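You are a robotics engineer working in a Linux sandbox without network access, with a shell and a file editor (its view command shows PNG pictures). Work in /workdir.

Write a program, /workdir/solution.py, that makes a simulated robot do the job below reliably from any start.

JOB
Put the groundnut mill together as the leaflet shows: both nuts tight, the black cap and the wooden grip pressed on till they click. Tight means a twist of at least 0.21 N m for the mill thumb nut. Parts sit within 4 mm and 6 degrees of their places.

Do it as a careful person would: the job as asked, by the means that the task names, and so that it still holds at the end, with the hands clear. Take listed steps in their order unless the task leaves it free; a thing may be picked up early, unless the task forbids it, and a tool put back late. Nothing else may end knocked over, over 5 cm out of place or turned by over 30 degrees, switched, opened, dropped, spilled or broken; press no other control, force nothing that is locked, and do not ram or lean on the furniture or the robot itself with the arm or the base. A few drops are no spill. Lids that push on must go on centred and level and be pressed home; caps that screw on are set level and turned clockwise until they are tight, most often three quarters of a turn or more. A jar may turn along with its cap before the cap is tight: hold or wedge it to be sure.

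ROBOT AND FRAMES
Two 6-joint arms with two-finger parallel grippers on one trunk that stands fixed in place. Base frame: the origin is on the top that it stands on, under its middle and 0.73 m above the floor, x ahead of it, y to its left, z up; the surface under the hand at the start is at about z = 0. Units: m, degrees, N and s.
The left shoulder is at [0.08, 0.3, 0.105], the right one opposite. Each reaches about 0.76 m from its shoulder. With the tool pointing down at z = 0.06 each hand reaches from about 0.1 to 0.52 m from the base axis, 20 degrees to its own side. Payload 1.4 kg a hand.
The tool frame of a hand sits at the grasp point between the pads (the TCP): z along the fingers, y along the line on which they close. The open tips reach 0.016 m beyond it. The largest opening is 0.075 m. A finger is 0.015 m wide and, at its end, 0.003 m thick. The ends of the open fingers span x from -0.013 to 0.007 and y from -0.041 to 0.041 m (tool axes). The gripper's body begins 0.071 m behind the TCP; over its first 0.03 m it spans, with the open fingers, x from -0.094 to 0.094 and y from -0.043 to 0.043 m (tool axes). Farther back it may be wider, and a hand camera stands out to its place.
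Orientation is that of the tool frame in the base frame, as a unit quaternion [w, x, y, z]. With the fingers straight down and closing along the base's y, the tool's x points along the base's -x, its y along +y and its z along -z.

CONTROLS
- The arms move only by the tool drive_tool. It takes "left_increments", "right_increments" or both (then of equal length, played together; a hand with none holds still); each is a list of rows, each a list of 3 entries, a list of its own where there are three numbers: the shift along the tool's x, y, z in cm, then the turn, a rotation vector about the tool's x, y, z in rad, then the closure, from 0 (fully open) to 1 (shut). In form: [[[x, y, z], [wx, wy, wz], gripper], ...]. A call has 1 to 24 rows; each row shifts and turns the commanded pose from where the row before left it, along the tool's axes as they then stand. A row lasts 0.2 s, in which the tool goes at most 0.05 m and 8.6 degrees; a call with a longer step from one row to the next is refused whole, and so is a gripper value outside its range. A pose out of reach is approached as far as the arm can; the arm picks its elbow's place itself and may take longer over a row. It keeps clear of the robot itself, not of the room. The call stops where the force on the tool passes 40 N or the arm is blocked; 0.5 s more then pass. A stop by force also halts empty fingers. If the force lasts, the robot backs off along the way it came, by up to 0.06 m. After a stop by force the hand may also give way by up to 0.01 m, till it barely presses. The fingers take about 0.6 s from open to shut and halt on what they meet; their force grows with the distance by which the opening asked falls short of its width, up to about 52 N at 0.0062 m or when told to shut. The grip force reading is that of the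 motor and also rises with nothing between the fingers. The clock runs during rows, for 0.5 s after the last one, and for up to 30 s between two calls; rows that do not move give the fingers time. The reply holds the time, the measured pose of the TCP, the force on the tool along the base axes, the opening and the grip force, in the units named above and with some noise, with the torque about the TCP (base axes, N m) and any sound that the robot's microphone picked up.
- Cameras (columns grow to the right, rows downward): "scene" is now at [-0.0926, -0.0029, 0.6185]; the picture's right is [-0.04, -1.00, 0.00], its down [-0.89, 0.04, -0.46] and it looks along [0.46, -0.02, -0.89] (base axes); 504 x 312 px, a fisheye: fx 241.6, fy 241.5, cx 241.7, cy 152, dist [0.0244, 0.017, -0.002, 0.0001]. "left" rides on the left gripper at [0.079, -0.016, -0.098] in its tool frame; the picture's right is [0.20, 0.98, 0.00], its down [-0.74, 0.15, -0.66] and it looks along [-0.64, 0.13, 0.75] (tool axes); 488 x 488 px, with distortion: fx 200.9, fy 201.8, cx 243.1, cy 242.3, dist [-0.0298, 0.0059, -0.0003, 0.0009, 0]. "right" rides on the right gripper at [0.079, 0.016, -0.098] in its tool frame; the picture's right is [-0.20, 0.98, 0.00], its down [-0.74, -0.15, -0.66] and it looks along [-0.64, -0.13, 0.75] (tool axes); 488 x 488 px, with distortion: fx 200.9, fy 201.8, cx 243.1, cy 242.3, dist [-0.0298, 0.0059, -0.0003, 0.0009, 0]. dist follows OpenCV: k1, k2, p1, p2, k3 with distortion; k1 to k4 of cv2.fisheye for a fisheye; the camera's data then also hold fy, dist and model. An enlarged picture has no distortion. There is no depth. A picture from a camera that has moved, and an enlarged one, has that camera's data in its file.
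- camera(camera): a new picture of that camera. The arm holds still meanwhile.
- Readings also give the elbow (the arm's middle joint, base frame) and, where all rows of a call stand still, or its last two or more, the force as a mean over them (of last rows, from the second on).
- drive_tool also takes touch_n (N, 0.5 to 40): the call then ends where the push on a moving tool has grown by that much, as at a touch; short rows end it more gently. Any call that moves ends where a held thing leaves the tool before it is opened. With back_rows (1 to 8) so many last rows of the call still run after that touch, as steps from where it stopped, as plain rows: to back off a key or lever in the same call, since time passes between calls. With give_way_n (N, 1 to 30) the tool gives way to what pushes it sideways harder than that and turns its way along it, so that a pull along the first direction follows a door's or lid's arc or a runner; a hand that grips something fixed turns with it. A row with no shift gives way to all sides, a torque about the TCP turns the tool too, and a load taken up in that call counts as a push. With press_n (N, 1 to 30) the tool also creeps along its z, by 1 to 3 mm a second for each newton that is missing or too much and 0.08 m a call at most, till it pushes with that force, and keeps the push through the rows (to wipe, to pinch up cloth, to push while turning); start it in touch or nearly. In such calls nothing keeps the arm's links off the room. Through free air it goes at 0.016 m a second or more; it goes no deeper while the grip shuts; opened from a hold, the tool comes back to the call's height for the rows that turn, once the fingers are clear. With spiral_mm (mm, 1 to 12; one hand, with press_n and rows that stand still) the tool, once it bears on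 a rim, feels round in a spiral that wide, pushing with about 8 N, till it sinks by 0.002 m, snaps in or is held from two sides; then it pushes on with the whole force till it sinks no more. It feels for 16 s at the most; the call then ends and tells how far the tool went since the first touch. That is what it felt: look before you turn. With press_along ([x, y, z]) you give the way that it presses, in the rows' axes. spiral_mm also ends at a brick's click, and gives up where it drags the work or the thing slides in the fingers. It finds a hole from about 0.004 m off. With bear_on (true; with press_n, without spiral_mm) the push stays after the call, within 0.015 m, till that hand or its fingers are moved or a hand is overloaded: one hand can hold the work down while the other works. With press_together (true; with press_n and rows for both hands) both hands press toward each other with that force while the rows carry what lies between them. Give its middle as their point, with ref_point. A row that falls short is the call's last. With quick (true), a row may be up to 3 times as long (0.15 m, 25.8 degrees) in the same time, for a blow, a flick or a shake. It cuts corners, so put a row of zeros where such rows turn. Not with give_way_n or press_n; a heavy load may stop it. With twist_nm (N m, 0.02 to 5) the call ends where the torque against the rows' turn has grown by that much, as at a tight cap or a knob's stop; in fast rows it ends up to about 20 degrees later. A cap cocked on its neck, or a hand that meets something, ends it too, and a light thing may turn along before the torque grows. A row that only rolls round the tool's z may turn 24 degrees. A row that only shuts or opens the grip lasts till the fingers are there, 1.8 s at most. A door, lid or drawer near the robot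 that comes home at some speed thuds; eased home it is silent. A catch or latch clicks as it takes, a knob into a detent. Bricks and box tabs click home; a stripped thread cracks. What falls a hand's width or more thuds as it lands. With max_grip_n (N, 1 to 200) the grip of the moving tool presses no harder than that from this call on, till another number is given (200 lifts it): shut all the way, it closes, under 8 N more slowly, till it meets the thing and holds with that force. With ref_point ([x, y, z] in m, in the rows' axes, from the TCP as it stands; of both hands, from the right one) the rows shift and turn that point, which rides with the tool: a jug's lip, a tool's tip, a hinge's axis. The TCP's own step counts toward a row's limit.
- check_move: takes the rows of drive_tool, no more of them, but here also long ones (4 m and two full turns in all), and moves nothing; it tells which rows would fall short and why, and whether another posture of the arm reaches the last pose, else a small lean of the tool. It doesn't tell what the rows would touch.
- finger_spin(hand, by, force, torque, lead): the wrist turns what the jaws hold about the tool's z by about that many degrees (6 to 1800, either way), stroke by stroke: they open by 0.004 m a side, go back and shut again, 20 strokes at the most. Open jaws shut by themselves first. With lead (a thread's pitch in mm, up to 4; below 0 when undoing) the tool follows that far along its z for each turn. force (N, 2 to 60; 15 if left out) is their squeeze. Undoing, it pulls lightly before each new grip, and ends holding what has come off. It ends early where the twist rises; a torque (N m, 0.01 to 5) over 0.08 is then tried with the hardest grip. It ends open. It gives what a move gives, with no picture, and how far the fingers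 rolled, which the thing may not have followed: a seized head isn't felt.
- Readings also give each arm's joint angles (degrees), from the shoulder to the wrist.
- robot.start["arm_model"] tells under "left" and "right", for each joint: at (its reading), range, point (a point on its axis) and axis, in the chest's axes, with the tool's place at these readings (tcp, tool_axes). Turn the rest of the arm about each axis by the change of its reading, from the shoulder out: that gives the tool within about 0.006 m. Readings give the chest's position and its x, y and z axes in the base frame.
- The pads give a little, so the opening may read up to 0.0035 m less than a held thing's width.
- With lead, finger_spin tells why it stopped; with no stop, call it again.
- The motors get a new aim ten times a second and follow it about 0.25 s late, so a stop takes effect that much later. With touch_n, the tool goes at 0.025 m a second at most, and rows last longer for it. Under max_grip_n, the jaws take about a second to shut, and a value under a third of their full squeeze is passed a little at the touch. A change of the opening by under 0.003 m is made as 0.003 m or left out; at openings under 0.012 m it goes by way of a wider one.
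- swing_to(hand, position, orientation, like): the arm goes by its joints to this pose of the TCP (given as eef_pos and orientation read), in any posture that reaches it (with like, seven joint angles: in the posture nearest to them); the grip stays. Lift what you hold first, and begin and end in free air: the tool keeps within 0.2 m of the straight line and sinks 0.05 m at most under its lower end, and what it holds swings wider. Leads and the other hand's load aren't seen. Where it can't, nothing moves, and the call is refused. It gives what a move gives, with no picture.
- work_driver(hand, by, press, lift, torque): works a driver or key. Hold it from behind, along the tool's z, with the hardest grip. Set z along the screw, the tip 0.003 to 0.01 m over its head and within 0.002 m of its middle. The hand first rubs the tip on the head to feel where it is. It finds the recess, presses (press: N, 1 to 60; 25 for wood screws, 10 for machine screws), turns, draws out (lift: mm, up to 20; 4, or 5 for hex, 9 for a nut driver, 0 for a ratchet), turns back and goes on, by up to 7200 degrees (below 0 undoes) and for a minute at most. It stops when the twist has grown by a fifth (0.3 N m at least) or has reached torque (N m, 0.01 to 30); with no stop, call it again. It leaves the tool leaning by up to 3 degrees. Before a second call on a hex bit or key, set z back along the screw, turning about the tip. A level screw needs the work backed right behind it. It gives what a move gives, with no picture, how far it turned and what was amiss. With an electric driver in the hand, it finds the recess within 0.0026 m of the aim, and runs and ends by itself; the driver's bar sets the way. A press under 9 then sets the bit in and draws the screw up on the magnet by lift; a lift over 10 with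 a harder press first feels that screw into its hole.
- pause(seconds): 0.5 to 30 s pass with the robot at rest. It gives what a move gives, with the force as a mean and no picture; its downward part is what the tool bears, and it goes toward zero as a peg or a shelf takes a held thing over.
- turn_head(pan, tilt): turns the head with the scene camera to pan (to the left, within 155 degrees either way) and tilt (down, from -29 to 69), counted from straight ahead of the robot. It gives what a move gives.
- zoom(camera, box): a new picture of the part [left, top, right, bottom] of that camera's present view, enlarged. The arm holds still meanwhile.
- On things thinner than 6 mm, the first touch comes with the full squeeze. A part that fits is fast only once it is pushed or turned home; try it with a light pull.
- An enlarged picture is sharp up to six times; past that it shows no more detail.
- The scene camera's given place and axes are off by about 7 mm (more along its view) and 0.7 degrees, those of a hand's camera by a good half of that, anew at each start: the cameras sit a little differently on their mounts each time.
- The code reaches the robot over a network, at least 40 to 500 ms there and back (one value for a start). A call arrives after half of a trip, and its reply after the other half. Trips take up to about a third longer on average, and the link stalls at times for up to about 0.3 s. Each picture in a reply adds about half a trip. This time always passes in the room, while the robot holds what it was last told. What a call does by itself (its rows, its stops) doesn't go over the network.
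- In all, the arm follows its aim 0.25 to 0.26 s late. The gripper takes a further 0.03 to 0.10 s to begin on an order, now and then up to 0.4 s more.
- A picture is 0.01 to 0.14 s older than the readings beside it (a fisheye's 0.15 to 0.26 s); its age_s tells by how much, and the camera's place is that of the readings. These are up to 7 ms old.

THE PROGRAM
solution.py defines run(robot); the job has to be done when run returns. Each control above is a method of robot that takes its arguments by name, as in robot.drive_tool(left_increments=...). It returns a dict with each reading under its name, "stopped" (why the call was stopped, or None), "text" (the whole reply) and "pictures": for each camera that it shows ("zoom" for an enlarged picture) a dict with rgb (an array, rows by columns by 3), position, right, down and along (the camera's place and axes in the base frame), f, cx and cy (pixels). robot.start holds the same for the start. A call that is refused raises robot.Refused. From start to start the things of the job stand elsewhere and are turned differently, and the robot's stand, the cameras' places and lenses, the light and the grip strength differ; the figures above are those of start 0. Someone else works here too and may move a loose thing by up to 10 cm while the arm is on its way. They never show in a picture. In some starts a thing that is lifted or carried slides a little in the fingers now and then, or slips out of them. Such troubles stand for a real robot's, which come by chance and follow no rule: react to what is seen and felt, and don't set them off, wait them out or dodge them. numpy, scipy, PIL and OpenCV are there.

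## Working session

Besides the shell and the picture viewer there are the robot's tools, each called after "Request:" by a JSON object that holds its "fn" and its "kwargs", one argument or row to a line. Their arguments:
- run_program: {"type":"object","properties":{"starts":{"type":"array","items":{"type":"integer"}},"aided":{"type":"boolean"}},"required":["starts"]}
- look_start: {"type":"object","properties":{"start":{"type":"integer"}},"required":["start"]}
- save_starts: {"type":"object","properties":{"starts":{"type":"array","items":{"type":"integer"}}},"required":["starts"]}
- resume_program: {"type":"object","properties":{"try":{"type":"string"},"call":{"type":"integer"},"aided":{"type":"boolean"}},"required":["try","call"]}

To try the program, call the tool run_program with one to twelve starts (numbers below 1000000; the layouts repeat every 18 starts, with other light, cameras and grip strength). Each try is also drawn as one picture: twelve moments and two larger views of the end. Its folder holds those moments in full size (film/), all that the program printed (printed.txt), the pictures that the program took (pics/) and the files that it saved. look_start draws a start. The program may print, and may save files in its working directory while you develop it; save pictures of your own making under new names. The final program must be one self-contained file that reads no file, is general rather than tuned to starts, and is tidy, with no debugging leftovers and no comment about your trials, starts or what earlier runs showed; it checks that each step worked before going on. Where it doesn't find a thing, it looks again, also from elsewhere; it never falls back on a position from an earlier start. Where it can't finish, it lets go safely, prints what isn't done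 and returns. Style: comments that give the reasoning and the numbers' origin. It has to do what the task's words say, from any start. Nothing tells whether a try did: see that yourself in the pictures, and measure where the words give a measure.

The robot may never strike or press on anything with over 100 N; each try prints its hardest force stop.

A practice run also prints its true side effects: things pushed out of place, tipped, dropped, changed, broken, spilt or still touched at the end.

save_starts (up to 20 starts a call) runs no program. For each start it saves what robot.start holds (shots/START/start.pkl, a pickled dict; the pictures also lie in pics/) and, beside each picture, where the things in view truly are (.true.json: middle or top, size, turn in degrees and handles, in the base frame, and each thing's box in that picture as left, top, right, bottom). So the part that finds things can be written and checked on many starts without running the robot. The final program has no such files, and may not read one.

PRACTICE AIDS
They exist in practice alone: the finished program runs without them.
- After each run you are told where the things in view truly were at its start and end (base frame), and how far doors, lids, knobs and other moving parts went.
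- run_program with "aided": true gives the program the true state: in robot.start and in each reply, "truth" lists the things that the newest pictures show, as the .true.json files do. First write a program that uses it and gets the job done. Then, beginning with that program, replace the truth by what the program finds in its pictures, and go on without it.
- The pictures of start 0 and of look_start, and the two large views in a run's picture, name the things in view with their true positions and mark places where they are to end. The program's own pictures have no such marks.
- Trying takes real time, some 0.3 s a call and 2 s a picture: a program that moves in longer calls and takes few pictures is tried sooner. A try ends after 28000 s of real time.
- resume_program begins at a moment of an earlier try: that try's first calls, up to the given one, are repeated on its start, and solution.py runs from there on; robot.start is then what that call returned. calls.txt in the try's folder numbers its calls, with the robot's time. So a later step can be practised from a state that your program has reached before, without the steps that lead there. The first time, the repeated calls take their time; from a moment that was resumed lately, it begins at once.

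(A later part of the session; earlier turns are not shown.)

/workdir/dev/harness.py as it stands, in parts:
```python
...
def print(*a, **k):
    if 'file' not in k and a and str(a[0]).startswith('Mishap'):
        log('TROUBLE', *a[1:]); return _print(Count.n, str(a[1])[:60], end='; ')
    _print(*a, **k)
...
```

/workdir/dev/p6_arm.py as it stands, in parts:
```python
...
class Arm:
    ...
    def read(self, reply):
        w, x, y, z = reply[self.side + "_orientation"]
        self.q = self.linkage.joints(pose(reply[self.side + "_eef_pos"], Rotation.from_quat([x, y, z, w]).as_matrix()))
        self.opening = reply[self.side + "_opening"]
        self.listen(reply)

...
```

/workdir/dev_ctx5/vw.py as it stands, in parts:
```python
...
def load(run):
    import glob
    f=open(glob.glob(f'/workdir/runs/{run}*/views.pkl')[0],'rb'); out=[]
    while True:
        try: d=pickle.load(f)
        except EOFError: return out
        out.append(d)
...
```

```bash
cd /workdir; W=220 dev/lg 033_start3 600 650 "   sag|travel" | head -120; tail -30 runs/033_start3/log.txt | cut -c1-200
```

```text
[600] drive l 3 [403.9 122. 241. ] F [ 3 -2 4] M [0.08 0.1 0.06] o 20.5 g 60 
[601] drive l 2 [403.8 121.7 239.8] F [ 5 -2 4] M [0.07 0.07 0.08] o 20.5 g 60 
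[602] drive l 2 [403.1 121.8 241. ] F [ 4 -3 3] M [0.04 0.02 0.03] o 20.5 g 60 
[603] get_bearings stand sup 0.71 d [-0.47 -0.53 -0.02] r [-0.02 -0.07 -0.03]
[603] learn left [-0.16 0.05 0.08 0.64 -1.43 -0.7 ] [11.39 -2.01 1.08] [-0.01 -0.08 0.05]
[603] see_hold cap sup 0.68 d [-0.05 -0.01 0.24] r [ 0.11 -0.26 -0.1 ]
[603] see_lean peg sup 0.41 d [ 0.02 -0.02 0.09] r [0.63 0.28 0. ]
[603] PEG [ 0.87 -1.91 0.07]
[603] OBS cap [ -0.18 1.61 221.34] lean [-0.16 0.27] yaw -30.3 TRUE [404, 120, 232] yaw -57 tilt 1
[604] drive l 2 [402.2 120.2 238.8] F [ 5 -2 4] M [0.04 0.13 0.01] o 20.5 g 60 
[605] drive l 2 [402.5 120.2 238.9] F [-2 1 -2] M [0.07 0.07 0.04] o 20.5 g 60 
[606] drive l 2 [402.6 120.2 239.5] F [-2 2 -5] M [0.03 0.04 0.01] o 20.5 g 60 
[607] get_bearings stand sup 0.73 d [-1.33 0.64 0.01] r [ 0.01 0.01 -0.2 ]
[607] learn left [-0.15 0.04 0.07 0.64 -1.43 -0.71] [11.79 -0.78 1. ] [-0.14 -0.09 -0.09]
[607] see_hold cap sup 0.64 d [-0.11 0.01 0.16] r [ 0.03 -0.15 -0.02]
[607] see_lean peg sup 0.43 d [-0.01 -0. -0.01] r [-0.03 -0.09 0. ]
[607] PEG [-0.26 0.08 -0.01]
[607] OBS cap [ 0.95 -0.64 219.66] lean [-0.16 0.31] yaw -30.3 TRUE [404, 120, 230] yaw -57 tilt 1
[608] drive l 4 [404.3 119.2 230.5] F [-4 2 -3] M [-0.04 -0.08 0. ] o 20.5 g 60 
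[609] get_bearings stand sup 0.73 d [ 0.2 0.63 -0.35] r [ 0.08 -0.02 0.23]
[609] learn left [-0.16 0.04 0.07 0.63 -1.43 -0.71] [11.86 -1.39 1.38] [ 0.06 -0.11 0.02]
[609] see_hold cap sup 0.60 d [-0.12 0.05 0.23] r [ 0.06 -0.13 -0.06]
[609] see_lean peg sup 0.00 d [-0.01 -0. -0.01] r [-0.03 -0.09 -0. ]
[609] PEG [-0.26 0.08 -0.01]
[609] OBS cap [ 2.39 -2.04 211.12] lean [1.04 0.02] yaw -30.6 TRUE [405, 118, 222] yaw -57 tilt 1
[610] drive l 3 {'touch_n': 12} [402.5 121.3 226.1] F [ 4 -2 4] M [ 0.03 0.08 -0.07] o 20.5 g 60 
[611] get_bearings stand sup 0.72 d [ 0.23 -0.04 0.19] r [ 0.11 -0.16 0.11]
[611] learn left [-0.17 0.04 0.07 0.64 -1.44 -0.72] [11.99 -1.34 1.22] [ 0.25 -0.03 -0.02]
[611] see_hold cap sup 0.50 d [ 0.62 0.11 -0.04] r [-0.07 0.41 0.07]
[611] OBS cap [ 0.45 0.37 206.14] lean [ 0.32 -0.3 ] yaw -30.2 TRUE [404, 120, 217] yaw -57 tilt 1
[611] LOWERED True -0.4
[612] drive l 3 [403.6 122.9 225. ] F [-5 2 0] M [-0.05 -0.06 -0.02] o 20.5 g 60 
[613] drive l 3 [404.1 122.1 223.5] F [-4 1 10] M [-0.02 0.02 -0.05] o 20.5 g 60 
[614] drive l 3 [403.2 121.7 219.8] F [-1 1 16] M [-0.05 0.03 -0.06] o 20.5 g 60 
[615] drive l 3 [402.3 122.5 215. ] F [ 1 -1 20] M [-0.1 0.04 -0.14] o 20.5 g 60 
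[616] drive l 3 [402.6 123. 213.4] F [-5 2 22] M [-0.18 -0.18 -0.03] o 20.5 g 60 
[617] drive l 3 [401.3 122.1 211.5] F [-4 2 28] M [-0.19 -0.04 -0.1 ] o 20.5 g 60 heard: snap
[618] drive l 5 [402.5 121.5 226. ] F [ 4 -2 -1] M [-0.05 -0.07 -0.06] o 20.5 g 60 
[619] drive l 1 [402.4 121. 225.6] F [ 0 0 -1] M [0. 0.02 0.02] o 39.5 g 0 
[620] drive l 4 [399.7 124.3 246.6] F [-5 3 -6] M [-0.14 -0.05 -0.02] o 39.5 g 0 
[621] drive l 7 [346.9 148.8 260.6] F [3 1 0] M [-0.03 -0.08 -0.07] o 39.5 g 0 
[622] get_bearings stand sup 0.70 d [-0.41 0.15 -0.45] r [ 0.04 -0.02 0.02]
[622] learn left [-0.2 0.03 0.07 0.63 -1.42 -0.75] [12.41 -1.36 1.68] [ 0.3 -0.03 -0.01]
[622] RISE cap 0.9 TRUE [403, 118, 216] yaw -56 tilt 1
[622] #### saved 12 cpu 105
[622] === TAKE grip right merit 0.83 at [ 501.12 -204.82 13.41] head 83 tilt 19 -> head 20 tilt 106 pt [ 0. 0. 20.] twist 0 SEAT
[623] drive l 20 [298.5 296.9 533.7] F [-1 2 2] M [ 0. 0.15 -0.06] o 75.0 g 0 
[624] drive r 24 [ 503.2 -220.5 168.5] F [-8 -1 -5] M [-0.03 -0.06 -0.08] o 41.9 g 0 
[625] drive r 7 [ 493. -195.7 79.6] F [-5 -1 0] M [-0.04 -0.07 -0.03] o 41.9 g 0 
[626] sight grip sup 0.80 d [-4.89 -1.21 0.22] r [-0.29 0.05 -2.28]
[626] learn right [ 0.16 -0.14 0.25 -0.22 -1.69 -1.35] [ 9.24 -1.05 1.98] [ 0.09 -0.38 0.33]
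[627] drive r 4 [ 490.9 -209.1 49.6] F [8 2 2] M [0.09 0.05 0.06] o 41.9 g 0 
[628] drive r 2 [ 490.6 -209.5 53.2] F [9 1 0] M [0.03 0.02 0.07] o 41.9 g 0 
[629] sight grip sup 0.81 d [ 0.27 -2.87 0.44] r [-0.07 0.01 -0.36]
[629] learn right [ 0.23 -0.09 0.24 -0.17 -1.73 -1.3 ] [9.2 1.33 1.16] [ 0.09 -0.49 0.35]
[630] drive r 4 {'touch_n': 25} [ 488.5 -212.8 27. ] F [-6 0 1] M [ 0. 0.07 -0.03] o 41.9 g 0 
[631] sight grip sup 0.73 d [ 0.24 0.56 -1.58] r [ 0.15 -0.02 0.19]
[631] learn right [ 0.23 -0.09 0.23 -0.15 -1.73 -1.3 ] [8.99 0.83 2.68] [ 0.09 -0.33 0.35]
[632] drive r 2 [ 490.5 -211.1 21.5] F [-3 0 3] M [-0.07 0.09 -0.08] o 41.9 g 0 
[633] drive r 2 [ 490.5 -211.3 21.5] F [2 1 2] M [-0.08 0.05 -0.06] o 41.9 g 0 
[634] drive r 2 [ 490. -211.7 20.3] F [2 1 1] M [-0.07 0.08 -0.04] o 41.9 g 0 
[635] drive r 1 [ 489.3 -212. 19.6] F [6 0 3] M [-0.11 0.07 -0.06] o 23.0 g 60 
[636] drive r 7 [ 486.5 -212. 77. ] F [ 0 0 -3] M [-0.1 -0.05 -0.04] o 23.0 g 60 
[637] see_hold grip sup 0.79 d [-1. 0.01 -0.74] r [ 0.03 -0.07 0.1 ]
[638] drive r 24 [425.1 22.6 333.3] F [4 5 3] M [-0.15 0.07 0.03] o 22.9 g 59 
[639] drive r 12 [404.6 21.8 265.5] F [-1 0 3] M [-0.14 0.05 -0.02] o 22.9 g 60 
[640] get_bearings stand sup 0.00 d [0. 0. 0.] r [0. 0. 0.]
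[641] get_bearings stand sup 0.27 d [ -0.31 -16.27 7.76] r [-3.06 0.31 -0.03]
[641] get_bearings stand sup 0.25 d [-0.51 0.41 -0.15] r [-0.37 0.12 -0.05]
[642] get_bearings stand sup 0.38 d [-3.74 -5.54 15.62] r [ 3.15 -0.8 -0.61]
[642] get_bearings stand sup 0.48 d [ 4.42 -0.26 1.04] r [ 1.02 -0.11 -0.02]
[642] get_bearings stand sup 0.52 d [ 0.52 -0.73 -0.13] r [0.47 0.25 0.02]
[643] get_bearings stand sup 0.32 d [-25.16 -17.79 2.46] r [-3.04 -0.08 -1.29]
[643] Traceback (most recent call last):
    out = f(s, *a, **k); after(s, out, *a); return out
  File "solution.py", line 1759, in observe
    view = self.get_bearings(arm)
  File "solution.py", line 1426, in get_bearings
    T, support = locate(view, mill, self.stand, others, (6 * MM, 1.5 * DEG), 0.012,
                 ~~~~~~^^^^^^^^^^^^^^^^^^^^^^^^^^^^^^^^^^^^^^^^^^^^^^^^^^^^^^^^^^^^
                        carry(inverse(self.stand), before[:3, 3]))
                        ^^^^^^^^^^^^^^^^^^^^^^^^^^^^^^^^^^^^^^^^^^
  File "solution.py", line 2202, in locate
    out = _locate(view, solids, T, others, spread, reach, pivot, wide)
  File "solution.py", line 445, in locate
    slid = sorted((slide_to_edges(view, solids, shifted(T, unit(line) * reach * n / max(count, 1)), others, reach)
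                   for n in range(-count, count + 1)), key=lambda start: -start[1])
  File "solution.py", line 445, in <genexpr>
    slid = sorted((slide_to_edges(view, solids, shifted(T, unit(line) * reach * n / max(count, 1)), others, reach)
                   ~~~~~~~~~~~~~~^^^^^^^^^^^^^^^^^^^^^^^^^^^^^^^^^^^^^^^^^^^^^^^^^^^^^^^^^^^^^^^^^^^^^^^^^^^^^^^^^
  File "solution.py", line 430, in slide_to_edges
    gx, gy = (view.sample(slope, at) for slope in slopes)
    ^^^^^^
  File "solution.py", line 430, in <genexpr>
    gx, gy = (view.sample(slope, at) for slope in slopes)
              ~~~~~~~~~~~^^^^^^^^^^^
  File "solution.py", line 317, in sample
    return cv2.remap(image, pixels[..., 0], pixels[..., 1], cv2.INTER_LINEAR,
           ~~~~~~~~~^^^^^^^^^^^^^^^^^^^^^^^^^^^^^^^^^^^^^^^^^^^^^^^^^^^^^^^^^
                     borderMode=cv2.BORDER_REPLICATE)
                     ^^^^^^^^^^^^^^^^^^^^^^^^^^^^^^^^
cv2.error: OpenCV(4.12.0) /io/opencv/modules/imgproc/src/imgwarp.cpp:1703: error: (-215:Assertion failed) !_map1.empty() in function 'remap'
```

```bash
cd /workdir; dev/pic 033_start2 400 4 f0796_get f0797_get f0800_get f0810_get f0813_get f0817_get f0821_get f0826_get; cp /tmp/m.png /tmp/a.png; dev/pic 033_start3 400 4 f0640_get f0641_get f0642_get f0643_get; cp /tmp/m.png /tmp/b.png
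```

```text
8
4
```

View /tmp/a.png

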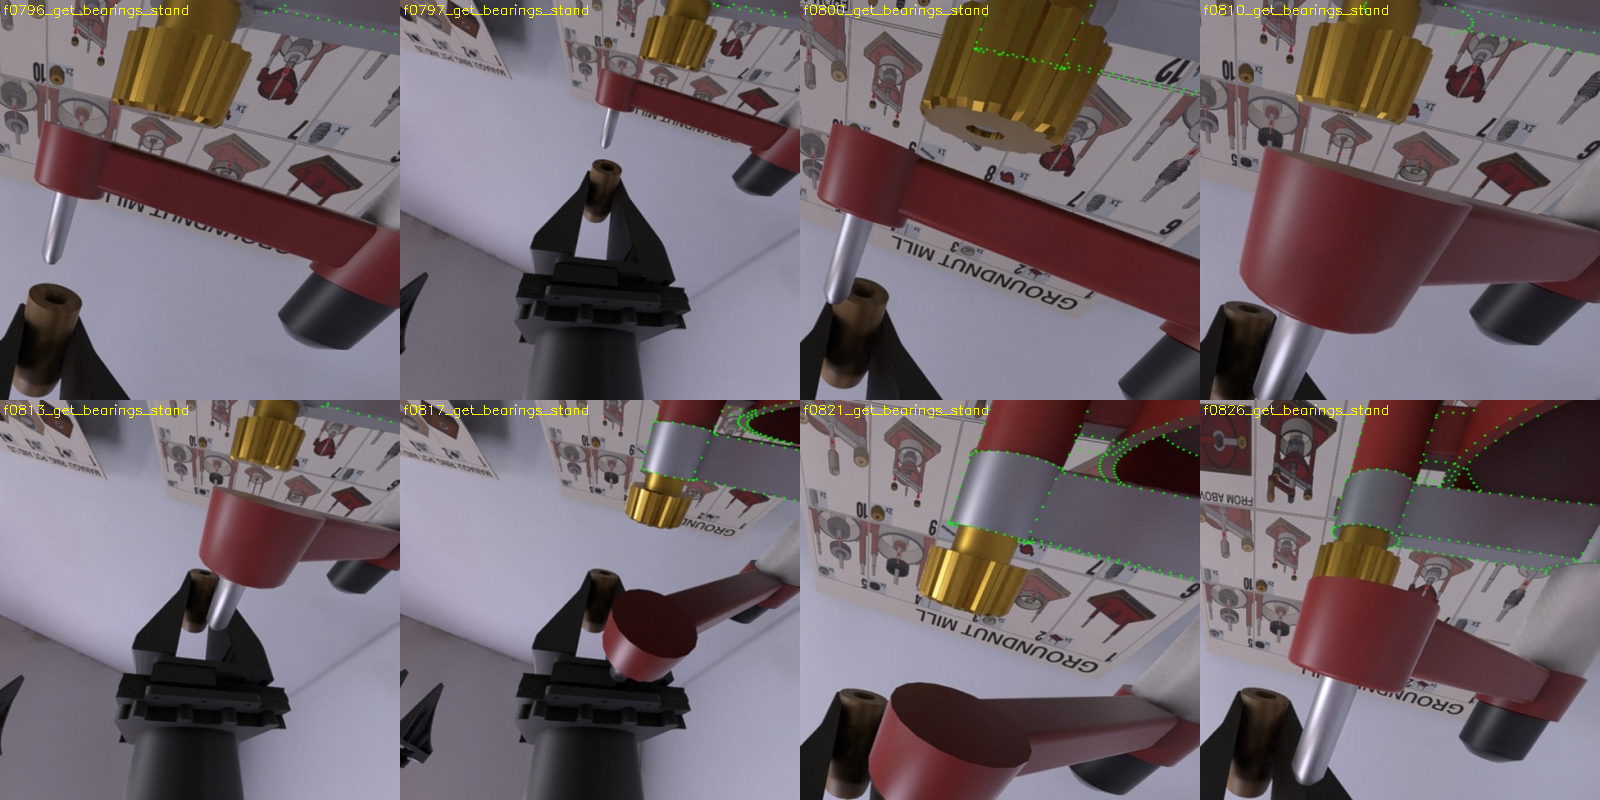

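View /tmp/b.png

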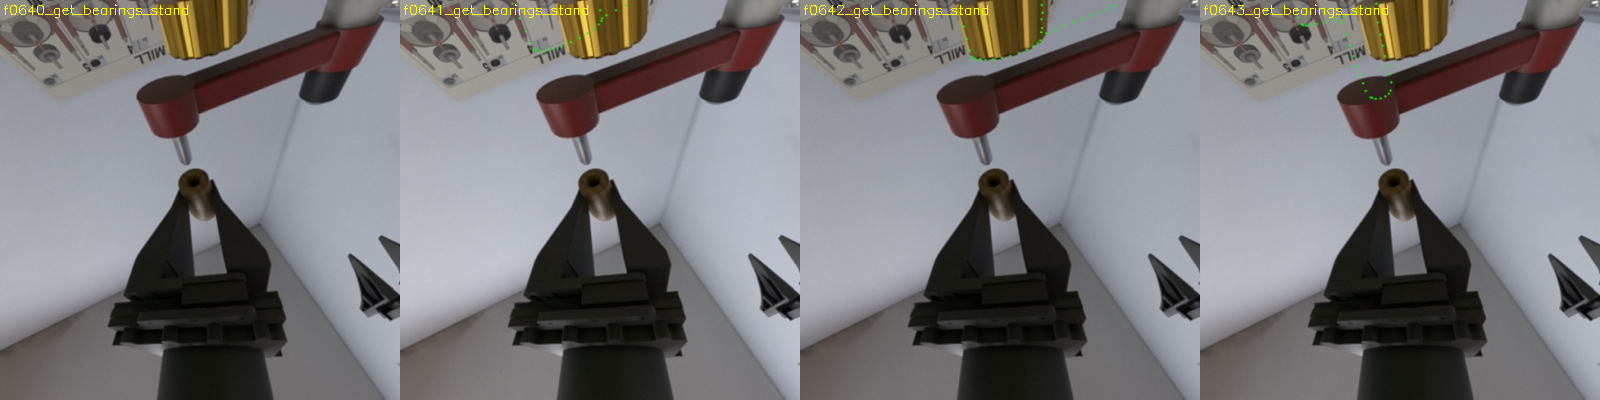

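```bash
cd /workdir; ls -l --time-style=full-iso runs/033_start2/state_*.pkl | awk '{print $7,$9}' | head -3; grep saved runs/033_start2/log.txt | tr '\n' ' '; echo; for n in 40 300 560 778; do sed -n "${n}p" runs/033_start2/calls.txt | cut -c1-100; done; for s in 10 14 16 4; do echo "== $s"; grep -E "TAKE|TROUBLE" runs/033_start$s/log.txt | sed 's/  */ /g' | cut -c1-150 | tail -12; done
```

```text
05:11:03.639189031 runs/033_start2/state_1.pkl
05:56:43.829408717 runs/033_start2/state_10.pkl
06:00:18.146949815 runs/033_start2/state_11.pkl
[40] #### saved 1 cpu 21 [83] #### saved 2 cpu 30 [114] #### saved 3 cpu 36 [147] #### saved 4 cpu 40 [180] #### saved 5 cpu 45 [208] #### saved 6 cpu 51 [253] #### saved 7 cpu 60 [374] #### saved 8 cpu 70 [627] #### saved 9 cpu 84 [657] #### saved 10 cpu 90 [742] #### saved 11 cpu 112 [778] #### saved 12 cpu 117 
40 85.5 s zoom
300 540.0 s drive_tool
560 1331.2 s drive_tool
778 1804.5 s zoom
== 10
[122] TROUBLE the right arm was stopped on its way: it was out of reach
[123] === TAKE upper burr right merit 1.27 at [141.88 232.59 10.48] head 100 tilt 39 -> head 30 tilt 39 pt [0. 0. 9.] twist 0 [320. -10.]
[124] TROUBLE the right arm was stopped on its way: it was out of reach
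[125] === TAKE upper burr right merit 1.27 at [141.88 232.59 10.48] head 100 tilt 39 -> head 30 tilt 39 pt [0. 0. 9.] twist 0 [320. -10.]
[126] TROUBLE the right arm was stopped on its way: it was out of reach
[127] === TAKE upper burr right merit 1.27 at [141.88 232.59 10.48] head 100 tilt 39 -> head 30 tilt 39 pt [0. 0. 9.] twist 0 [320. -10.]
[128] TROUBLE the right arm was stopped on its way: it was out of reach
[129] === TAKE upper burr right merit 1.27 at [141.88 232.59 10.48] head 100 tilt 39 -> head 30 tilt 39 pt [0. 0. 9.] twist 0 [320. -10.]
[130] TROUBLE the right arm was stopped on its way: it was out of reach
[131] === TAKE upper burr right merit 1.27 at [141.88 232.59 10.48] head 100 tilt 39 -> head 30 tilt 39 pt [0. 0. 9.] twist 0 [320. -10.]
[132] TROUBLE the right arm was stopped on its way: it was out of reach
 log('=== TAKE', part.name, m.arm.side, 'merit %.2f' % m.merit, 'at', part.middle * 1000, f(T), '->', f(Z), 'pt', m.grasp.point * 1000, 'twist %.0f' %
== 14
[110] TROUBLE the right arm was stopped on its way: it was out of reach
[111] === TAKE lower burr right merit 1.30 at [160.54 297.43 7.49] head 80 tilt 39 -> head 50 tilt 39 pt [0. 0. 9.] twist 0 [230. -10.]
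[112] TROUBLE the right arm was stopped on its way: it was out of reach
[113] === TAKE lower burr right merit 1.30 at [160.54 297.43 7.49] head 80 tilt 39 -> head 50 tilt 39 pt [0. 0. 9.] twist 0 [230. -10.]
[114] TROUBLE the right arm was stopped on its way: it was out of reach
[115] === TAKE lower burr right merit 1.30 at [160.54 297.43 7.49] head 80 tilt 39 -> head 50 tilt 39 pt [0. 0. 9.] twist 0 [230. -10.]
[116] TROUBLE the right arm was stopped on its way: it was out of reach
[117] === TAKE lower burr right merit 1.30 at [160.54 297.43 7.49] head 80 tilt 39 -> head 50 tilt 39 pt [0. 0. 9.] twist 0 [230. -10.]
[118] TROUBLE the right arm was stopped on its way: it was out of reach
[119] === TAKE lower burr right merit 1.30 at [160.54 297.43 7.49] head 80 tilt 39 -> head 50 tilt 39 pt [0. 0. 9.] twist 0 [230. -10.]
[120] TROUBLE the right arm was stopped on its way: it was out of reach
 log('=== TAKE', part.name, m.arm.side, 'merit %.2f' % m.merit, 'at', part.middle * 1000, f(T), '->', f(Z), 'pt', m.grasp.point * 1000, 'twist %.0f' %
== 16
[551] === TAKE crank left merit 0.36 at [532.61 308.61 20.49] head -71 tilt 50 -> head -70 tilt 50 pt [94. 0. 29.] twist 46 SEAT
[577] TROUBLE the left hand's camera does not make out the stand
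[586] TROUBLE the left hand's camera does not make out the stand
[594] === TAKE crank left merit 0.36 at [532.61 308.61 20.49] head -71 tilt 50 -> head -70 tilt 50 pt [94. 0. 29.] twist 46 SEAT
[625] TROUBLE the left hand's camera does not make out the stand
[633] TROUBLE the left hand's camera does not make out the stand
[642] === TAKE crank left merit 0.36 at [532.61 308.61 20.49] head -71 tilt 50 -> head -70 tilt 50 pt [94. 0. 29.] twist 46 SEAT
[668] TROUBLE the left hand's camera does not make out the stand
[676] TROUBLE the left hand's camera does not make out the stand
[684] === TAKE crank left merit 0.36 at [532.61 308.61 20.49] head -71 tilt 50 -> head -70 tilt 50 pt [94. 0. 29.] twist 46 SEAT
[707] TROUBLE the left hand's camera does not make out the stand
[721] TROUBLE the left hand's camera does not make out the stand
== 4
[503] TROUBLE the fingers did not get to the collar: it was out of reach
[504] === TAKE collar right merit 0.52 at [ 77.69 -38.31 15. ] head 150 tilt 43 -> head 50 tilt 43 pt [ 0. 0. 19.] twist 0 SEAT
[510] TROUBLE the fingers did not get to the collar: it was out of reach
[511] === TAKE collar right merit 0.54 at [ 77.69 -38.31 15. ] head 150 tilt 39 -> head 50 tilt 39 pt [ 0. 0. 19.] twist 0 SEAT
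[519] TROUBLE the fingers did not get to the collar: it was out of reach
[520] === TAKE collar right merit 0.54 at [ 77.69 -38.31 15. ] head 150 tilt 39 -> head 50 tilt 39 pt [ 0. 0. 19.] twist 0 SEAT
[526] TROUBLE the fingers did not get to the collar: it was out of reach
[527] === TAKE collar right merit 0.52 at [ 77.69 -38.31 15. ] head 150 tilt 43 -> head 50 tilt 43 pt [ 0. 0. 19.] twist 0 SEAT
[532] TROUBLE the fingers did not get to the collar: it was out of reach
[533] === TAKE collar right merit 0.54 at [ 77.69 -38.31 15. ] head 150 tilt 39 -> head 50 tilt 39 pt [ 0. 0. 19.] twist 0 SEAT
[537] TROUBLE the right hand was stopped: it was out of reach
 log('=== TAKE', part.name, m.arm.side, 'merit %.2f' % m.merit, 'at', part.middle * 1000, f(T), '->', f(Z), 'pt', m.grasp.point * 1000, 'twist %.0f' %
```

```bash
cd /workdir; W=200 dev/lg 033_start8 655 690 "   sag|travel|learn|see_lean|PEG" | head -70
```

```text
[655] drive l 23 [547.9 144.1 59.7] F [-5 0 0] M [0.1 0.1 0.06] o 43.7 g 0 
[656] sight crank sup 0.63 d [-2.21 0.18 1.14] r [ 1.21 -0.28 1.62]
[657] drive l 3 [541.8 140.8 44.8] F [-2 1 2] M [-0.03 0.03 -0.04] o 43.7 g 0 
[658] sight crank sup 0.57 d [-1.32 -0.7 -0.15] r [0.24 0.7 0.16]
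[659] drive l 3 {'touch_n': 25} [540.7 140.3 25.8] F [0 0 3] M [-0.05 0.06 -0.02] o 43.7 g 0 
[660] sight crank sup 0.65 d [-0.51 0.63 -0.36] r [-0.37 -0.51 -0.04]
[661] drive l 2 [540.4 139.5 21.8] F [1 0 4] M [-0.06 0.09 -0.04] o 43.7 g 0 
[662] drive l 1 [540.3 139.6 21.6] F [6 0 7] M [-0.02 0.14 -0.03] o 26.1 g 51 
[663] drive l 7 [535.6 141.9 73.1] F [ 3 0 -4] M [-0.04 -0.03 -0.03] o 26.1 g 51 
[664] see_hold crank sup 0.57 d [-0.2 -0.14 0.13] r [-0.65 -0.1 0.27]
[665] drive l 20 [399.3 74.8 252.9] F [2 0 2] M [ 0.08 0.14 -0.07] o 26.1 g 51 
[666] get_bearings stand sup 0.70 d [-0.17 -1.24 0.26] r [-0.22 0.19 -0.01]
[666] see_hold crank sup 0.71 d [-0.36 -0.02 0.65] r [-0.02 -0.16 0.55]
[666] OBS crank [ -1.95 1.47 232.61] lean [-0.98 -0.34] yaw -67.0 TRUE [424, 27, 252] yaw -68 tilt 1
[667] drive l 3 [402.8 73.2 243. ] F [0 1 1] M [0.22 0.07 0.04] o 26.1 g 51 
[668] drive l 2 [402.7 72.1 240. ] F [ 5 -3 5] M [ 0.16 0.08 -0.03] o 26.1 g 51 
[669] drive l 2 [402.2 72.1 240.3] F [ 7 -4 4] M [ 0.1 0.02 -0.02] o 26.1 g 50 
[670] drive l 2 [401.8 72. 240.8] F [ 6 -4 4] M [ 0.09 -0.02 0. ] o 26.1 g 51 
[671] get_bearings stand sup 0.69 d [-0.2 0.54 0.31] r [-0.12 -0.08 -0.03]
[671] see_hold crank sup 0.73 d [-0.41 0.02 0.5 ] r [ 0.09 0.43 -0.08]
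[671] OBS crank [ 1.61 -1.6 219.52] lean [ 0.37 -0.25] yaw -66.4 TRUE [426, 24, 238] yaw -68 tilt 1
[672] drive l 2 [400.4 73.7 241.5] F [ 6 -3 3] M [ 0.12 -0.02 0. ] o 26.1 g 52 
[673] drive l 2 [399.7 73.7 240.7] F [ 6 -4 4] M [0.12 0.03 0.03] o 26.1 g 51 
[674] get_bearings stand sup 0.69 d [1.64 0.49 0.22] r [0.02 0.06 0.11]
[674] see_hold crank sup 0.74 d [-0.18 0.02 0.37] r [0.06 0.05 0.04]
[674] OBS crank [ -0.58 -0.31 219.38] lean [ 0.45 -0.32] yaw -66.5 TRUE [424, 26, 238] yaw -68 tilt 1
[675] drive l 4 [403.6 72.3 235.5] F [-1 0 1] M [ 0.05 -0.08 0. ] o 23.0 g 50 
[676] get_bearings stand sup 0.69 d [ 0.88 0.41 -1.13] r [ 0.1 0.01 -0.17]
[676] see_hold crank sup 0.19 d [ 2.23 -0.06 0.49] r [-0.7 -0.35 1.14]
[676] see_hold crank sup 0.36 d [ 5.44 0.09 -0.02] r [ -1. -21.08 -2.27]
[676] see_hold crank sup 0.22 d [-4.62 -0.43 -5.7 ] r [-0.4 -8.07 -0.32]
[676] see_hold crank sup 0.37 d [5.35 0.11 0.08] r [ -1.17 -21.12 -2.14]
[676] OBS crank [ 1.31 -1.49 212.71] lean [-14.67 13.71] yaw -64.6 TRUE [440, 39, 193] yaw -42 tilt 48
[676] TROUBLE a move would leave the arm's reach
[677] drive l 4 [396. 76.4 261.2] F [-7 4 -8] M [ 0.05 -0.05 -0.04] o 23.0 g 51 
[677] TROUBLE a pose is out of the left arm's reach
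[677] TROUBLE a pose is out of the left arm's reach
[677] TROUBLE a pose is out of the left arm's reach
[677] TROUBLE a pose is out of the left arm's reach
[677] TROUBLE a pose is out of the left arm's reach
[677] TROUBLE a pose is out of the left arm's reach
[677] TROUBLE a pose is out of the left arm's reach
[677] Traceback (most recent call last):
```

```bash
cd /workdir; for s in 2 3 4 8 10 14 15 16; do echo "== $s: $(grep saved runs/033_start$s/log.txt | awk '{print $1}' | tr '\n' ' ')"; grep -E "TAKE spindle" runs/033_start$s/log.txt | sed 's/  */ /g' | cut -c1-150 | head -2; done; n=$(grep -m1 "TAKE spindle" runs/033_start15/log.txt | tr -d '[]' | awk '{print $1}'); W=150 dev/lg 033_start15 $((n+12)) $((n+50)) "   sag|travel|learn|see_lean|PEG|get_bear" | head -70
```

```text
== 2: [40] [83] [114] [147] [180] [208] [253] [374] [627] [657] [742] [778] 
[40] === TAKE spindle right merit 0.95 at [ 465.72 -217. 99.47] head 12 tilt 34 -> head 50 tilt 34 pt [ 0. 0. 125.] twist 0 SEAT
== 3: [40] [108] [138] [167] [201] [229] [291] [395] [509] [532] [585] [622] 
[40] === TAKE spindle right merit 0.95 at [499.63 -85.64 99.45] head 25 tilt 55 -> head 50 tilt 55 pt [ 0. 0. 145.] twist 0 SEAT
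== 4: [39] [71] [107] [136] [181] [225] [281] [372] [483] 
[39] === TAKE spindle right merit 0.98 at [ 476.64 -180.31 99.48] head 12 tilt 28 -> head 50 tilt 28 pt [ 0. 0. 145.] twist 0 SEAT
== 8: [72] [191] [232] [270] [302] [331] [397] [486] [615] [654] 
[72] === TAKE spindle right merit 0.95 at [ 533.96 -115.35 99.47] head 24 tilt 55 -> head 50 tilt 55 pt [ 0. 0. 145.] twist 0 SEAT
== 10: [39] [76] [104] 
[39] === TAKE spindle left merit 0.94 at [523.34 28.07 99.49] head -30 tilt 55 -> head 0 tilt 55 pt [ 0. 0. 125.] twist 0 SEAT
== 14: [54] [100] 
[54] === TAKE spindle left merit 0.95 at [507.92 31.41 99.46] head -36 tilt 55 -> head -10 tilt 55 pt [ 0. 0. 145.] twist 0 SEAT
== 15: [43] 
[43] === TAKE spindle left merit 0.95 at [ 450.17 -168.51 99.47] head -48 tilt 55 -> head -30 tilt 55 pt [ 0. 0. 125.] twist 0 SEAT
== 16: [49] [78] [103] [140] [210] [261] [305] [433] [521] [551] 
[49] === TAKE spindle left merit 0.98 at [441.45 57.56 99.47] head -29 tilt 28 -> head 0 tilt 28 pt [ 0. 0. 125.] twist 0 SEAT
[55] drive l 1 [ 455.8 -167.6 134.1] F [-4 5 0] M [-0.04 -0.08 -0.03] o 9.0 g 56 
[56] drive l 7 [ 454.5 -166.3 188.9] F [-10 10 -7] M [-0.07 -0.08 -0.04] o 9.0 g 56 
[57] see_hold spindle sup 0.80 d [ 0.11 0.25 -0.38] r [ 0.06 -0.54 -0.09]
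[58] drive l 21 [409.8 71.3 202.3] F [ 5 -3 3] M [ 0.06 0.13 -0.06] o 9.0 g 56 
[59] see_hold spindle sup 0.61 d [ 0.19 -0.07 0.4 ] r [-0.06 -0.19 0.08]
[59] OBS spindle [ 3.04 -0.1 76.4 ] lean [-0.04 -0.47] yaw -30.0 TRUE [408, 69, 171] yaw -69 tilt 1
[60] drive l 3 [407.4 72. 191.8] F [ 3 -3 1] M [ 0.11 0.07 -0.01] o 9.0 g 56 
[61] drive l 2 [407.8 72.5 191.9] F [ 2 -3 -1] M [ 0.15 0.01 -0.01] o 9.0 g 56 
[62] drive l 2 [407.1 72.9 191.4] F [ 4 -5 1] M [0.08 0.09 0.02] o 9.0 g 56 
[63] see_hold spindle sup 0.57 d [-0.02 -0.1 -0. ] r [-0.08 0.19 0.11]
[63] OBS spindle [-0.8 0.87 65.37] lean [ 0.22 -0.18] yaw -30.3 TRUE [405, 70, 160] yaw -70 tilt 1
[64] drive l 4 [409.8 71.2 182.6] F [-4 2 -3] M [0.08 0.03 0. ] o 9.0 g 56 
[65] see_hold spindle sup 0.54 d [-0. 0.01 0.22] r [-0.06 -0.62 0.08]
[65] OBS spindle [ 1.42 -0.29 57.43] lean [ 0.52 -0.46] yaw -29.9 TRUE [407, 69, 151] yaw -70 tilt 2
[66] drive l 7 {'touch_n': 12} [408.1 71.3 158.1] F [ 6 -3 1] M [0.09 0.06 0.03] o 9.0 g 56 
[67] see_hold spindle sup 0.43 d [0.14 0.17 0.11] r [ 0.24 -0.25 -0.32]
[67] see_hold spindle sup 0.55 d [-1.04 0.12 -2.84] r [ -1.6 -21.87 0.63]
[67] see_hold spindle sup 0.54 d [-1.1 0.13 -2.81] r [ -1.61 -21.93 0.63]
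[67] see_hold spindle sup 0.55 d [-0.96 0.1 -2.88] r [ -1.59 -21.9 0.66]
[67] OBS spindle [ 42.06 -20. 44.16] lean [-19.44 9.18] yaw -30.0 TRUE [406, 70, 127] yaw -70 tilt 1
[68] drive l 7 [419.6 67.1 176.4] F [-4 2 -5] M [-0.04 -0.37 0.01] o 9.0 g 56 
[69] see_hold spindle sup 0.46 d [ 0.27 -0.26 -0.02] r [ 0.49 1.65 -0.37]
[69] OBS spindle [16.57 -7.24 53.74] lean [-2.1 1.09] yaw -30.4 TRUE [415, 66, 145] yaw -70 tilt 7
[70] drive l 7 {'touch_n': 16} [416.1 67.9 169.4] F [-1 2 0] M [-0.09 -0.17 0.03] o 9.0 g 56 7 (left hand): the force on the tool changed by as much a
[71] see_hold spindle sup 0.44 d [ 0.63 -0.09 0.56] r [ 0.04 0.64 -0.04]
[71] see_hold spindle sup 0.43 d [0.04 0.05 2.4 ] r [ 0.68 7.41 -0.71]
[71] see_hold spindle sup 0.45 d [-0.76 -0.14 -2.41] r [ 0.36 2.94 -0.29]
[71] see_hold spindle sup 0.50 d [-2.65 0.01 -4. ] r [ 0.84 6.83 -0.83]
[71] OBS spindle [13.99 -6.01 45.93] lean [-2.41 1.47] yaw -30.3 TRUE [413, 68, 138] yaw -70 tilt 6
[72] drive l 2 [415.4 67. 173. ] F [-2 1 -5] M [-0.17 -0.32 -0.07] o 9.0 g 56 
[73] see_hold spindle sup 0.48 d [ 0.86 -0.03 1.2 ] r [ 0.17 1.34 -0.2 ]
[73] OBS spindle [ 9.83 -4.37 47.79] lean [-0.65 0.18] yaw -30.3 TRUE [413, 67, 142] yaw -70 tilt 6
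[74] drive l 5 {'touch_n': 20} [412.1 68.6 164.4] F [ 6 -1 7] M [ 0.05 -0.08 -0.02] o 9.0 g 56 
[75] see_hold spindle sup 0.44 d [-0.07 0.09 0.02] r [ 0.14 0.6 -0.11]
[75] see_hold spindle sup 0.48 d [ -7.2 -0.53 -11.2 ] r [-1.01 -5.7 0.73]
[75] see_hold spindle sup 0.49 d [-4.61 -0.26 -1.84] r [-0.83 -4.31 1.08]
[75] see_hold spindle sup 0.49 d [-2.86 -0.23 0.05] r [-0.77 -4.24 1.1 ]
[75] OBS spindle [ 8.32 -3.89 39.78] lean [-1.33 0.84] yaw -30.0 TRUE [411, 68, 133] yaw -70 tilt 4
[76] drive l 2 [404.9 72.4 162.6] F [ 2 1 -3] M [-0.15 -0.35 -0.02] o 9.0 g 56 
[77] see_hold spindle sup 0.40 d [-0.28 0.08 0.08] r [ 0.59 -0.98 -0.42]
[77] see_hold spindle sup 0.41 d [-3.63 0.27 -6.41] r [ -1.52 -21.04 -1.17]
[77] see_hold spindle sup 0.44 d [-1.59 0.31 0.81] r [ 0.52 -2.27 -0.45]
[77] see_hold spindle sup 0.41 d [-1.58 0.33 0.76] r [ 0.39 -3.03 -0.37]
[77] OBS spindle [-2.46 0.61 37.43] lean [0.52 0.51] yaw -30.3 TRUE [405, 71, 131] yaw -69 tilt 1
[78] drive l 3 {'touch_n': 24} [404.8 71.4 156.6] F [0 2 0] M [-0.02 -0.15 -0.07] o 9.0 g 56 
[79] see_hold spindle sup 0.36 d [-0.29 0.07 0.09] r [ 0.06 -0.25 -0.05]
[79] see_hold spindle sup 0.47 d [ 2.06 0.42 -8.15] r [ -1.84 -25.81 -0.07]
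[79] see_hold spindle sup 0.39 d [-2.02 0.4 1.11] r [ 0.01 -1.74 0.01]
[79] see_hold spindle sup 0.47 d [ 3.92 0.2 -6.98] r [ -1.94 -27.4 0.36]
[79] OBS spindle [ 41.22 -19.58 49.44] lean [-21.93 10.96] yaw -30.6 TRUE [405, 70, 125] yaw -69 tilt 1
[79] LOWERED False 17.4
[79] TROUBLE the spindle binds on its way down
[80] drive l 4 [403.4 72.4 185.5] F [-4 4 -5] M [-0.12 -0.28 -0.04] o 9.0 g 56 
[80] TROUBLE a pose is out of the left arm's reach
[80] TROUBLE a pose is out of the left arm's reach
[80] TROUBLE a pose is out of the left arm's reach
[80] TROUBLE a pose is out of the left arm's reach
[80] TROUBLE a pose is out of the left arm's reach
[80] TROUBLE a pose is out of the left arm's reach
[80] TROUBLE a pose is out of the left arm's reach
[80] Traceback (most recent call last):
```

```bash
cd /workdir; W=150 dev/lg 033_start8 84 135 "   sag|travel|learn|see_lean|PEG|get_bear|drive l [23] \[" | head -60; dev/pic 033_start15 330 4 f0057_see_hold f0065_see_hold f0067_see_hold f0077_see_hold
```

```text
[84] drive r 1 [ 526.5 -119.3 151.7] F [-6 -3 -1] M [-0.02 -0.1 -0.02] o 9.0 g 51 
[85] drive r 7 [ 524.2 -120.2 205.8] F [-5 -2 -4] M [-0.05 -0.09 0.02] o 9.0 g 51 
[86] see_hold spindle sup 0.65 d [ 0.31 -0.75 0.22] r [-0.45 -1.25 0.25]
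[87] drive r 16 [405. 70.6 223.7] F [6 6 3] M [-0.06 0.13 -0.01] o 9.0 g 51 
[88] see_hold spindle sup 0.64 d [-0.44 -0.26 0.19] r [ 0.06 -2.51 -0.27]
[88] OBS spindle [ 5.13 4.14 74.98] lean [-1.43 -1.11] yaw 50.9 TRUE [404, 69, 168] yaw -69 tilt 1
[89] drive r 2 [403.4 68.4 216.8] F [-1 -2 -1] M [ 0.08 -0.13 0.09] o 9.0 g 51 
[90] drive r 2 [403. 67.9 214.6] F [1 1 1] M [ 0.03 -0.05 0.05] o 9.0 g 51 
[91] drive r 2 [404.5 67.8 213.1] F [-6 -6 -6] M [ 0.1 -0.07 0.05] o 9.0 g 51 
[92] drive r 2 [404.3 68.8 215.5] F [-5 -6 -5] M [ 0.07 -0.05 0.07] o 9.0 g 51 
[93] see_hold spindle sup 0.63 d [-0.23 -0.01 0.25] r [ 0.04 -0.99 -0.18]
[93] OBS spindle [ 2.66 2.92 67.83] lean [-0.76 -1.07] yaw 49.6 TRUE [402, 67, 161] yaw -70 tilt 2
[94] drive r 2 [403.5 68.2 212.9] F [-6 -6 -6] M [ 0.04 -0.09 -0.12] o 9.0 g 51 
[95] drive r 2 [403.1 69.1 212.7] F [-6 -5 -6] M [ 0.05 -0.06 -0.11] o 9.0 g 50 
[96] see_hold spindle sup 0.60 d [-0.1 -0.05 0.33] r [-0.05 0.22 -0.06]
[96] OBS spindle [ 0.13 0.19 65.04] lean [-0.14 0.21] yaw 50.7 TRUE [400, 66, 158] yaw -69 tilt 3
[97] drive r 4 [406.8 74.3 208.4] F [-5 -5 1] M [-0.19 0.17 -0.02] o 9.0 g 51 
[98] see_hold spindle sup 0.59 d [-0.1 -0.06 -0.2 ] r [ 0.03 1.43 -0.2 ]
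[98] OBS spindle [ 2.55 2.64 61.92] lean [0.51 1.18] yaw 50.9 TRUE [403, 70, 155] yaw -69 tilt 6
[99] drive r 3 [404.9 70.7 210.4] F [4 5 1] M [ 0.04 -0.05 -0.05] o 9.0 g 51 
[100] see_hold spindle sup 0.59 d [0.05 0.09 0.16] r [-0.16 2.18 0.08]
[100] OBS spindle [-4.76 -5.02 62.08] lean [2.37 3.21] yaw 50.8 TRUE [400, 67, 155] yaw -69 tilt 6
[101] drive r 3 [401.8 67.1 212.4] F [5 5 3] M [-0.13 0.04 -0.04] o 9.0 g 51 
[102] drive r 2 [404. 67.5 214.3] F [6 6 3] M [-0.11 0.05 -0.01] o 9.0 g 51 
[103] drive r 2 [405.3 66.9 215.6] F [-2 -2 -4] M [-0.03 -0.02 -0.03] o 9.0 g 51 
[104] drive r 2 [405. 66.4 214.8] F [5 7 3] M [-0.1 0. -0.02] o 9.0 g 51 
[105] see_hold spindle sup 0.64 d [-0.21 -0.06 0.33] r [-0.08 -0.41 -0.13]
[105] OBS spindle [ 0.8 2.24 66.17] lean [-0.13 -0.91] yaw 49.9 TRUE [401, 67, 159] yaw -70 tilt 2
[106] drive r 2 [403.7 64.2 213.2] F [-4 -3 -5] M [ 0.07 0. -0.05] o 9.0 g 51 
[107] drive r 2 [403.2 67.1 214.8] F [-5 -5 -5] M [ 0.12 -0.03 0.01] o 9.0 g 51 
[108] drive r 2 [402.8 67.6 213.2] F [-4 -5 -6] M [ 0.14 -0.01 0.05] o 9.0 g 51 
[109] drive r 2 [404.6 68.7 214.4] F [-6 -6 -5] M [0.08 0. 0.01] o 9.0 g 51 
[110] see_hold spindle sup 0.64 d [-0.31 0.01 0.06] r [-0.04 -0.59 -0.09]
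[110] OBS spindle [ 3.75 1.17 67. ] lean [-0.84 -0.22] yaw 50.8 TRUE [403, 66, 160] yaw -69 tilt 2
[111] drive r 2 [403.2 67.5 213.1] F [-4 -5 -4] M [ 0.11 -0.1 0.04] o 9.0 g 51 
[112] see_hold spindle sup 0.62 d [-0.08 -0.01 0.2 ] r [-0.15 0.76 -0.06]
[112] OBS spindle [-1.79 -0.86 65.76] lean [0.79 0.23] yaw 49.8 TRUE [400, 66, 159] yaw -70 tilt 3
[113] drive r 2 [403.3 68. 211.1] F [5 4 1] M [-0.08 0.11 -0.01] o 9.0 g 51 
[114] drive r 2 [403.1 68.7 211.3] F [ 3 2 -1] M [-0.07 0.1 -0.04] o 9.0 g 51 
[115] drive r 2 [403.1 69. 211.9] F [ 0 0 -4] M [ 0.01 0.06 -0.01] o 9.0 g 51 
[116] drive r 2 [401.7 69.5 213.8] F [6 5 2] M [-0.06 0.07 0.03] o 9.0 g 51 
[117] see_hold spindle sup 0.64 d [-0.2 -0.06 0.03] r [-0.09 -0.16 -0.04]
[117] OBS spindle [ 0.97 0.79 65.46] lean [-0.62 0.19] yaw 50.8 TRUE [400, 67, 158] yaw -69 tilt 2
[118] drive r 4 [404.6 72.1 209.3] F [-6 -6 -2] M [-0.16 0.12 -0.04] o 9.0 g 51 
[119] see_hold spindle sup 0.62 d [ 0.04 -0.03 0.23] r [-0.15 1.44 -0.01]
[119] OBS spindle [ 1.45 0.95 62.39] lean [0.32 1.32] yaw 50.9 TRUE [403, 69, 155] yaw -69 tilt 3
[120] drive r 3 [403.5 70.9 216.2] F [4 4 0] M [0.02 0.01 0.01] o 9.0 g 51 
[121] see_hold spindle sup 0.64 d [-0.22 -0.09 0.08] r [-0.16 -0.33 -0.03]
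[121] OBS spindle [ 2.22 2.13 67.83] lean [-0.28 0.57] yaw 50.9 TRUE [402, 69, 161] yaw -69 tilt 2
[122] drive r 2 [402. 68.8 212.3] F [5 6 3] M [-0.08 0.07 0.02] o 9.0 g 50 
[123] drive r 2 [402.9 67.9 214.1] F [5 7 3] M [-0.14 0.06 0. ] o 9.0 g 51 
[124] drive r 2 [405.1 66.1 213.7] F [-5 -3 -4] M [-0.12 0.04 -0.06] o 9.0 g 51 
[125] drive r 2 [405.9 67.5 215.7] F [-3 -2 -1] M [-0.1 0.05 0. ] o 9.0 g 51 
[126] see_hold spindle sup 0.68 d [-0.2 0.04 0.2 ] r [-0.02 -0.12 -0.07]
[126] OBS spindle [ 1.68 2.39 68.39] lean [ 0.39 -0.39] yaw 49.8 TRUE [402, 67, 161] yaw -70 tilt 2
[127] drive r 2 [406.7 67.4 215.1] F [-2 0 0] M [-0.1 -0.01 -0.04] o 9.0 g 51 
[128] drive r 2 [406.6 65.8 212.1] F [0 2 1] M [-0.14 0.08 -0.01] o 9.0 g 51 
[129] drive r 2 [406.9 65.5 212.2] F [ 0 1 -1] M [-0.11 0.02 -0.06] o 9.0 g 51 
[130] drive r 2 [406.8 65.8 212.2] F [-4 -3 -4] M [-0.1 0.01 -0.04] o 9.0 g 51 
[131] see_hold spindle sup 0.64 d [-0.12 0. 0.15] r [-0.07 0.49 -0.11]
4
```

View /tmp/m.png

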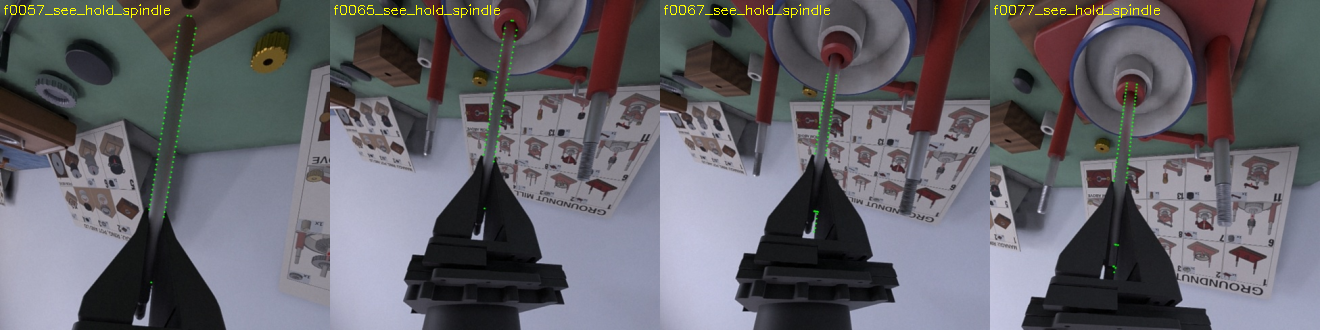

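```bash
cd /workdir/dev; cat vw.py off.py; cat > t54.py <<'E'
import sys; exec(open('/workdir/dev/off.py').read()); exec(open('/workdir/dev/vw.py').read())
for run,a,b in (('033_start8',80,122),('033_start3',50,75),('033_start15',54,68)):
    V=load(run)
    for v in V:
        if a<=v['n']<=b and v['who'] in('see_hold',):
            tr={t['name']:t for t in v['truth']}
            st=[t for k,t in tr.items() if 'stand' in k]
            sp=tr.get('mill spindle')
            print(run,v['n'],np.array(v['T'][:3,3])*1000, 'ax',v['T'][:3,2].round(3), 'sup %.2f'%v['sup'], st and st[0]['centre'], sp and {k:sp[k] for k in sp if k not in('name','box')})
E
python t54.py 2>&1 | cut -c1-260 | head -40
```

```text
exec(open('/workdir/dev/off.py').read())
def load(run):
    import glob
    f=open(glob.glob(f'/workdir/runs/{run}*/views.pkl')[0],'rb'); out=[]
    while True:
        try: d=pickle.load(f)
        except EOFError: return out
        out.append(d)
def mk(d):
    rgb=cv2.imdecode(d['png'],1); E=d['eye']
    return View(dict(rgb=rgb,f=d['focal'][0],fy=d['focal'][1],cx=d['centre'][0],cy=d['centre'][1],right=E[:3,0],down=E[:3,1],along=E[:3,2],position=E[:3,3]))
def oth(d,drop=()):
    return [((KINDS[n].solids if n in KINDS else STAND) if isinstance(n,str) else hand_solids(n),X) for n,X in d['others'] if n not in drop]
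import pickle,sys,os
os.environ['OMP_NUM_THREADS']='1'
os.chdir('/tmp')
src=open('/workdir/solution.py').read()
exec(src[:src.index('def run(robot)')])
sys.path.insert(0,'/workdir/dev'); from mont import mont
def log(*a): print(*a)
fit=_fit; locate=_locate
Traceback (most recent call last):
  File "/workdir/dev/t54.py", line 9, in <module>
    print(run,v['n'],np.array(v['T'][:3,3])*1000, 'ax',v['T'][:3,2].round(3), 'sup %.2f'%v['sup'], st and st[0]['centre'], sp and {k:sp[k] for k in sp if k not in('name','box')})
    ~~~~~^^^^^^^^^^^^^^^^^^^^^^^^^^^^^^^^^^^^^^^^^^^^^^^^^^^^^^^^^^^^^^^^^^^^^^^^^^^^^^^^^^^^^^^^^^^^^^^^^^^^^^^^^^^^^^^^^^^^^^^^^^^^^^^^^^^^^^^^^^^^^^^^^^^^^^^^^^^^^^^^^^^^^^^^^
  File "<string>", line 2244, in print
  File "<string>", line 2244, in print
  File "<string>", line 2244, in print
  [Previous line repeated 996 more times]
RecursionError: maximum recursion depth exceeded
```

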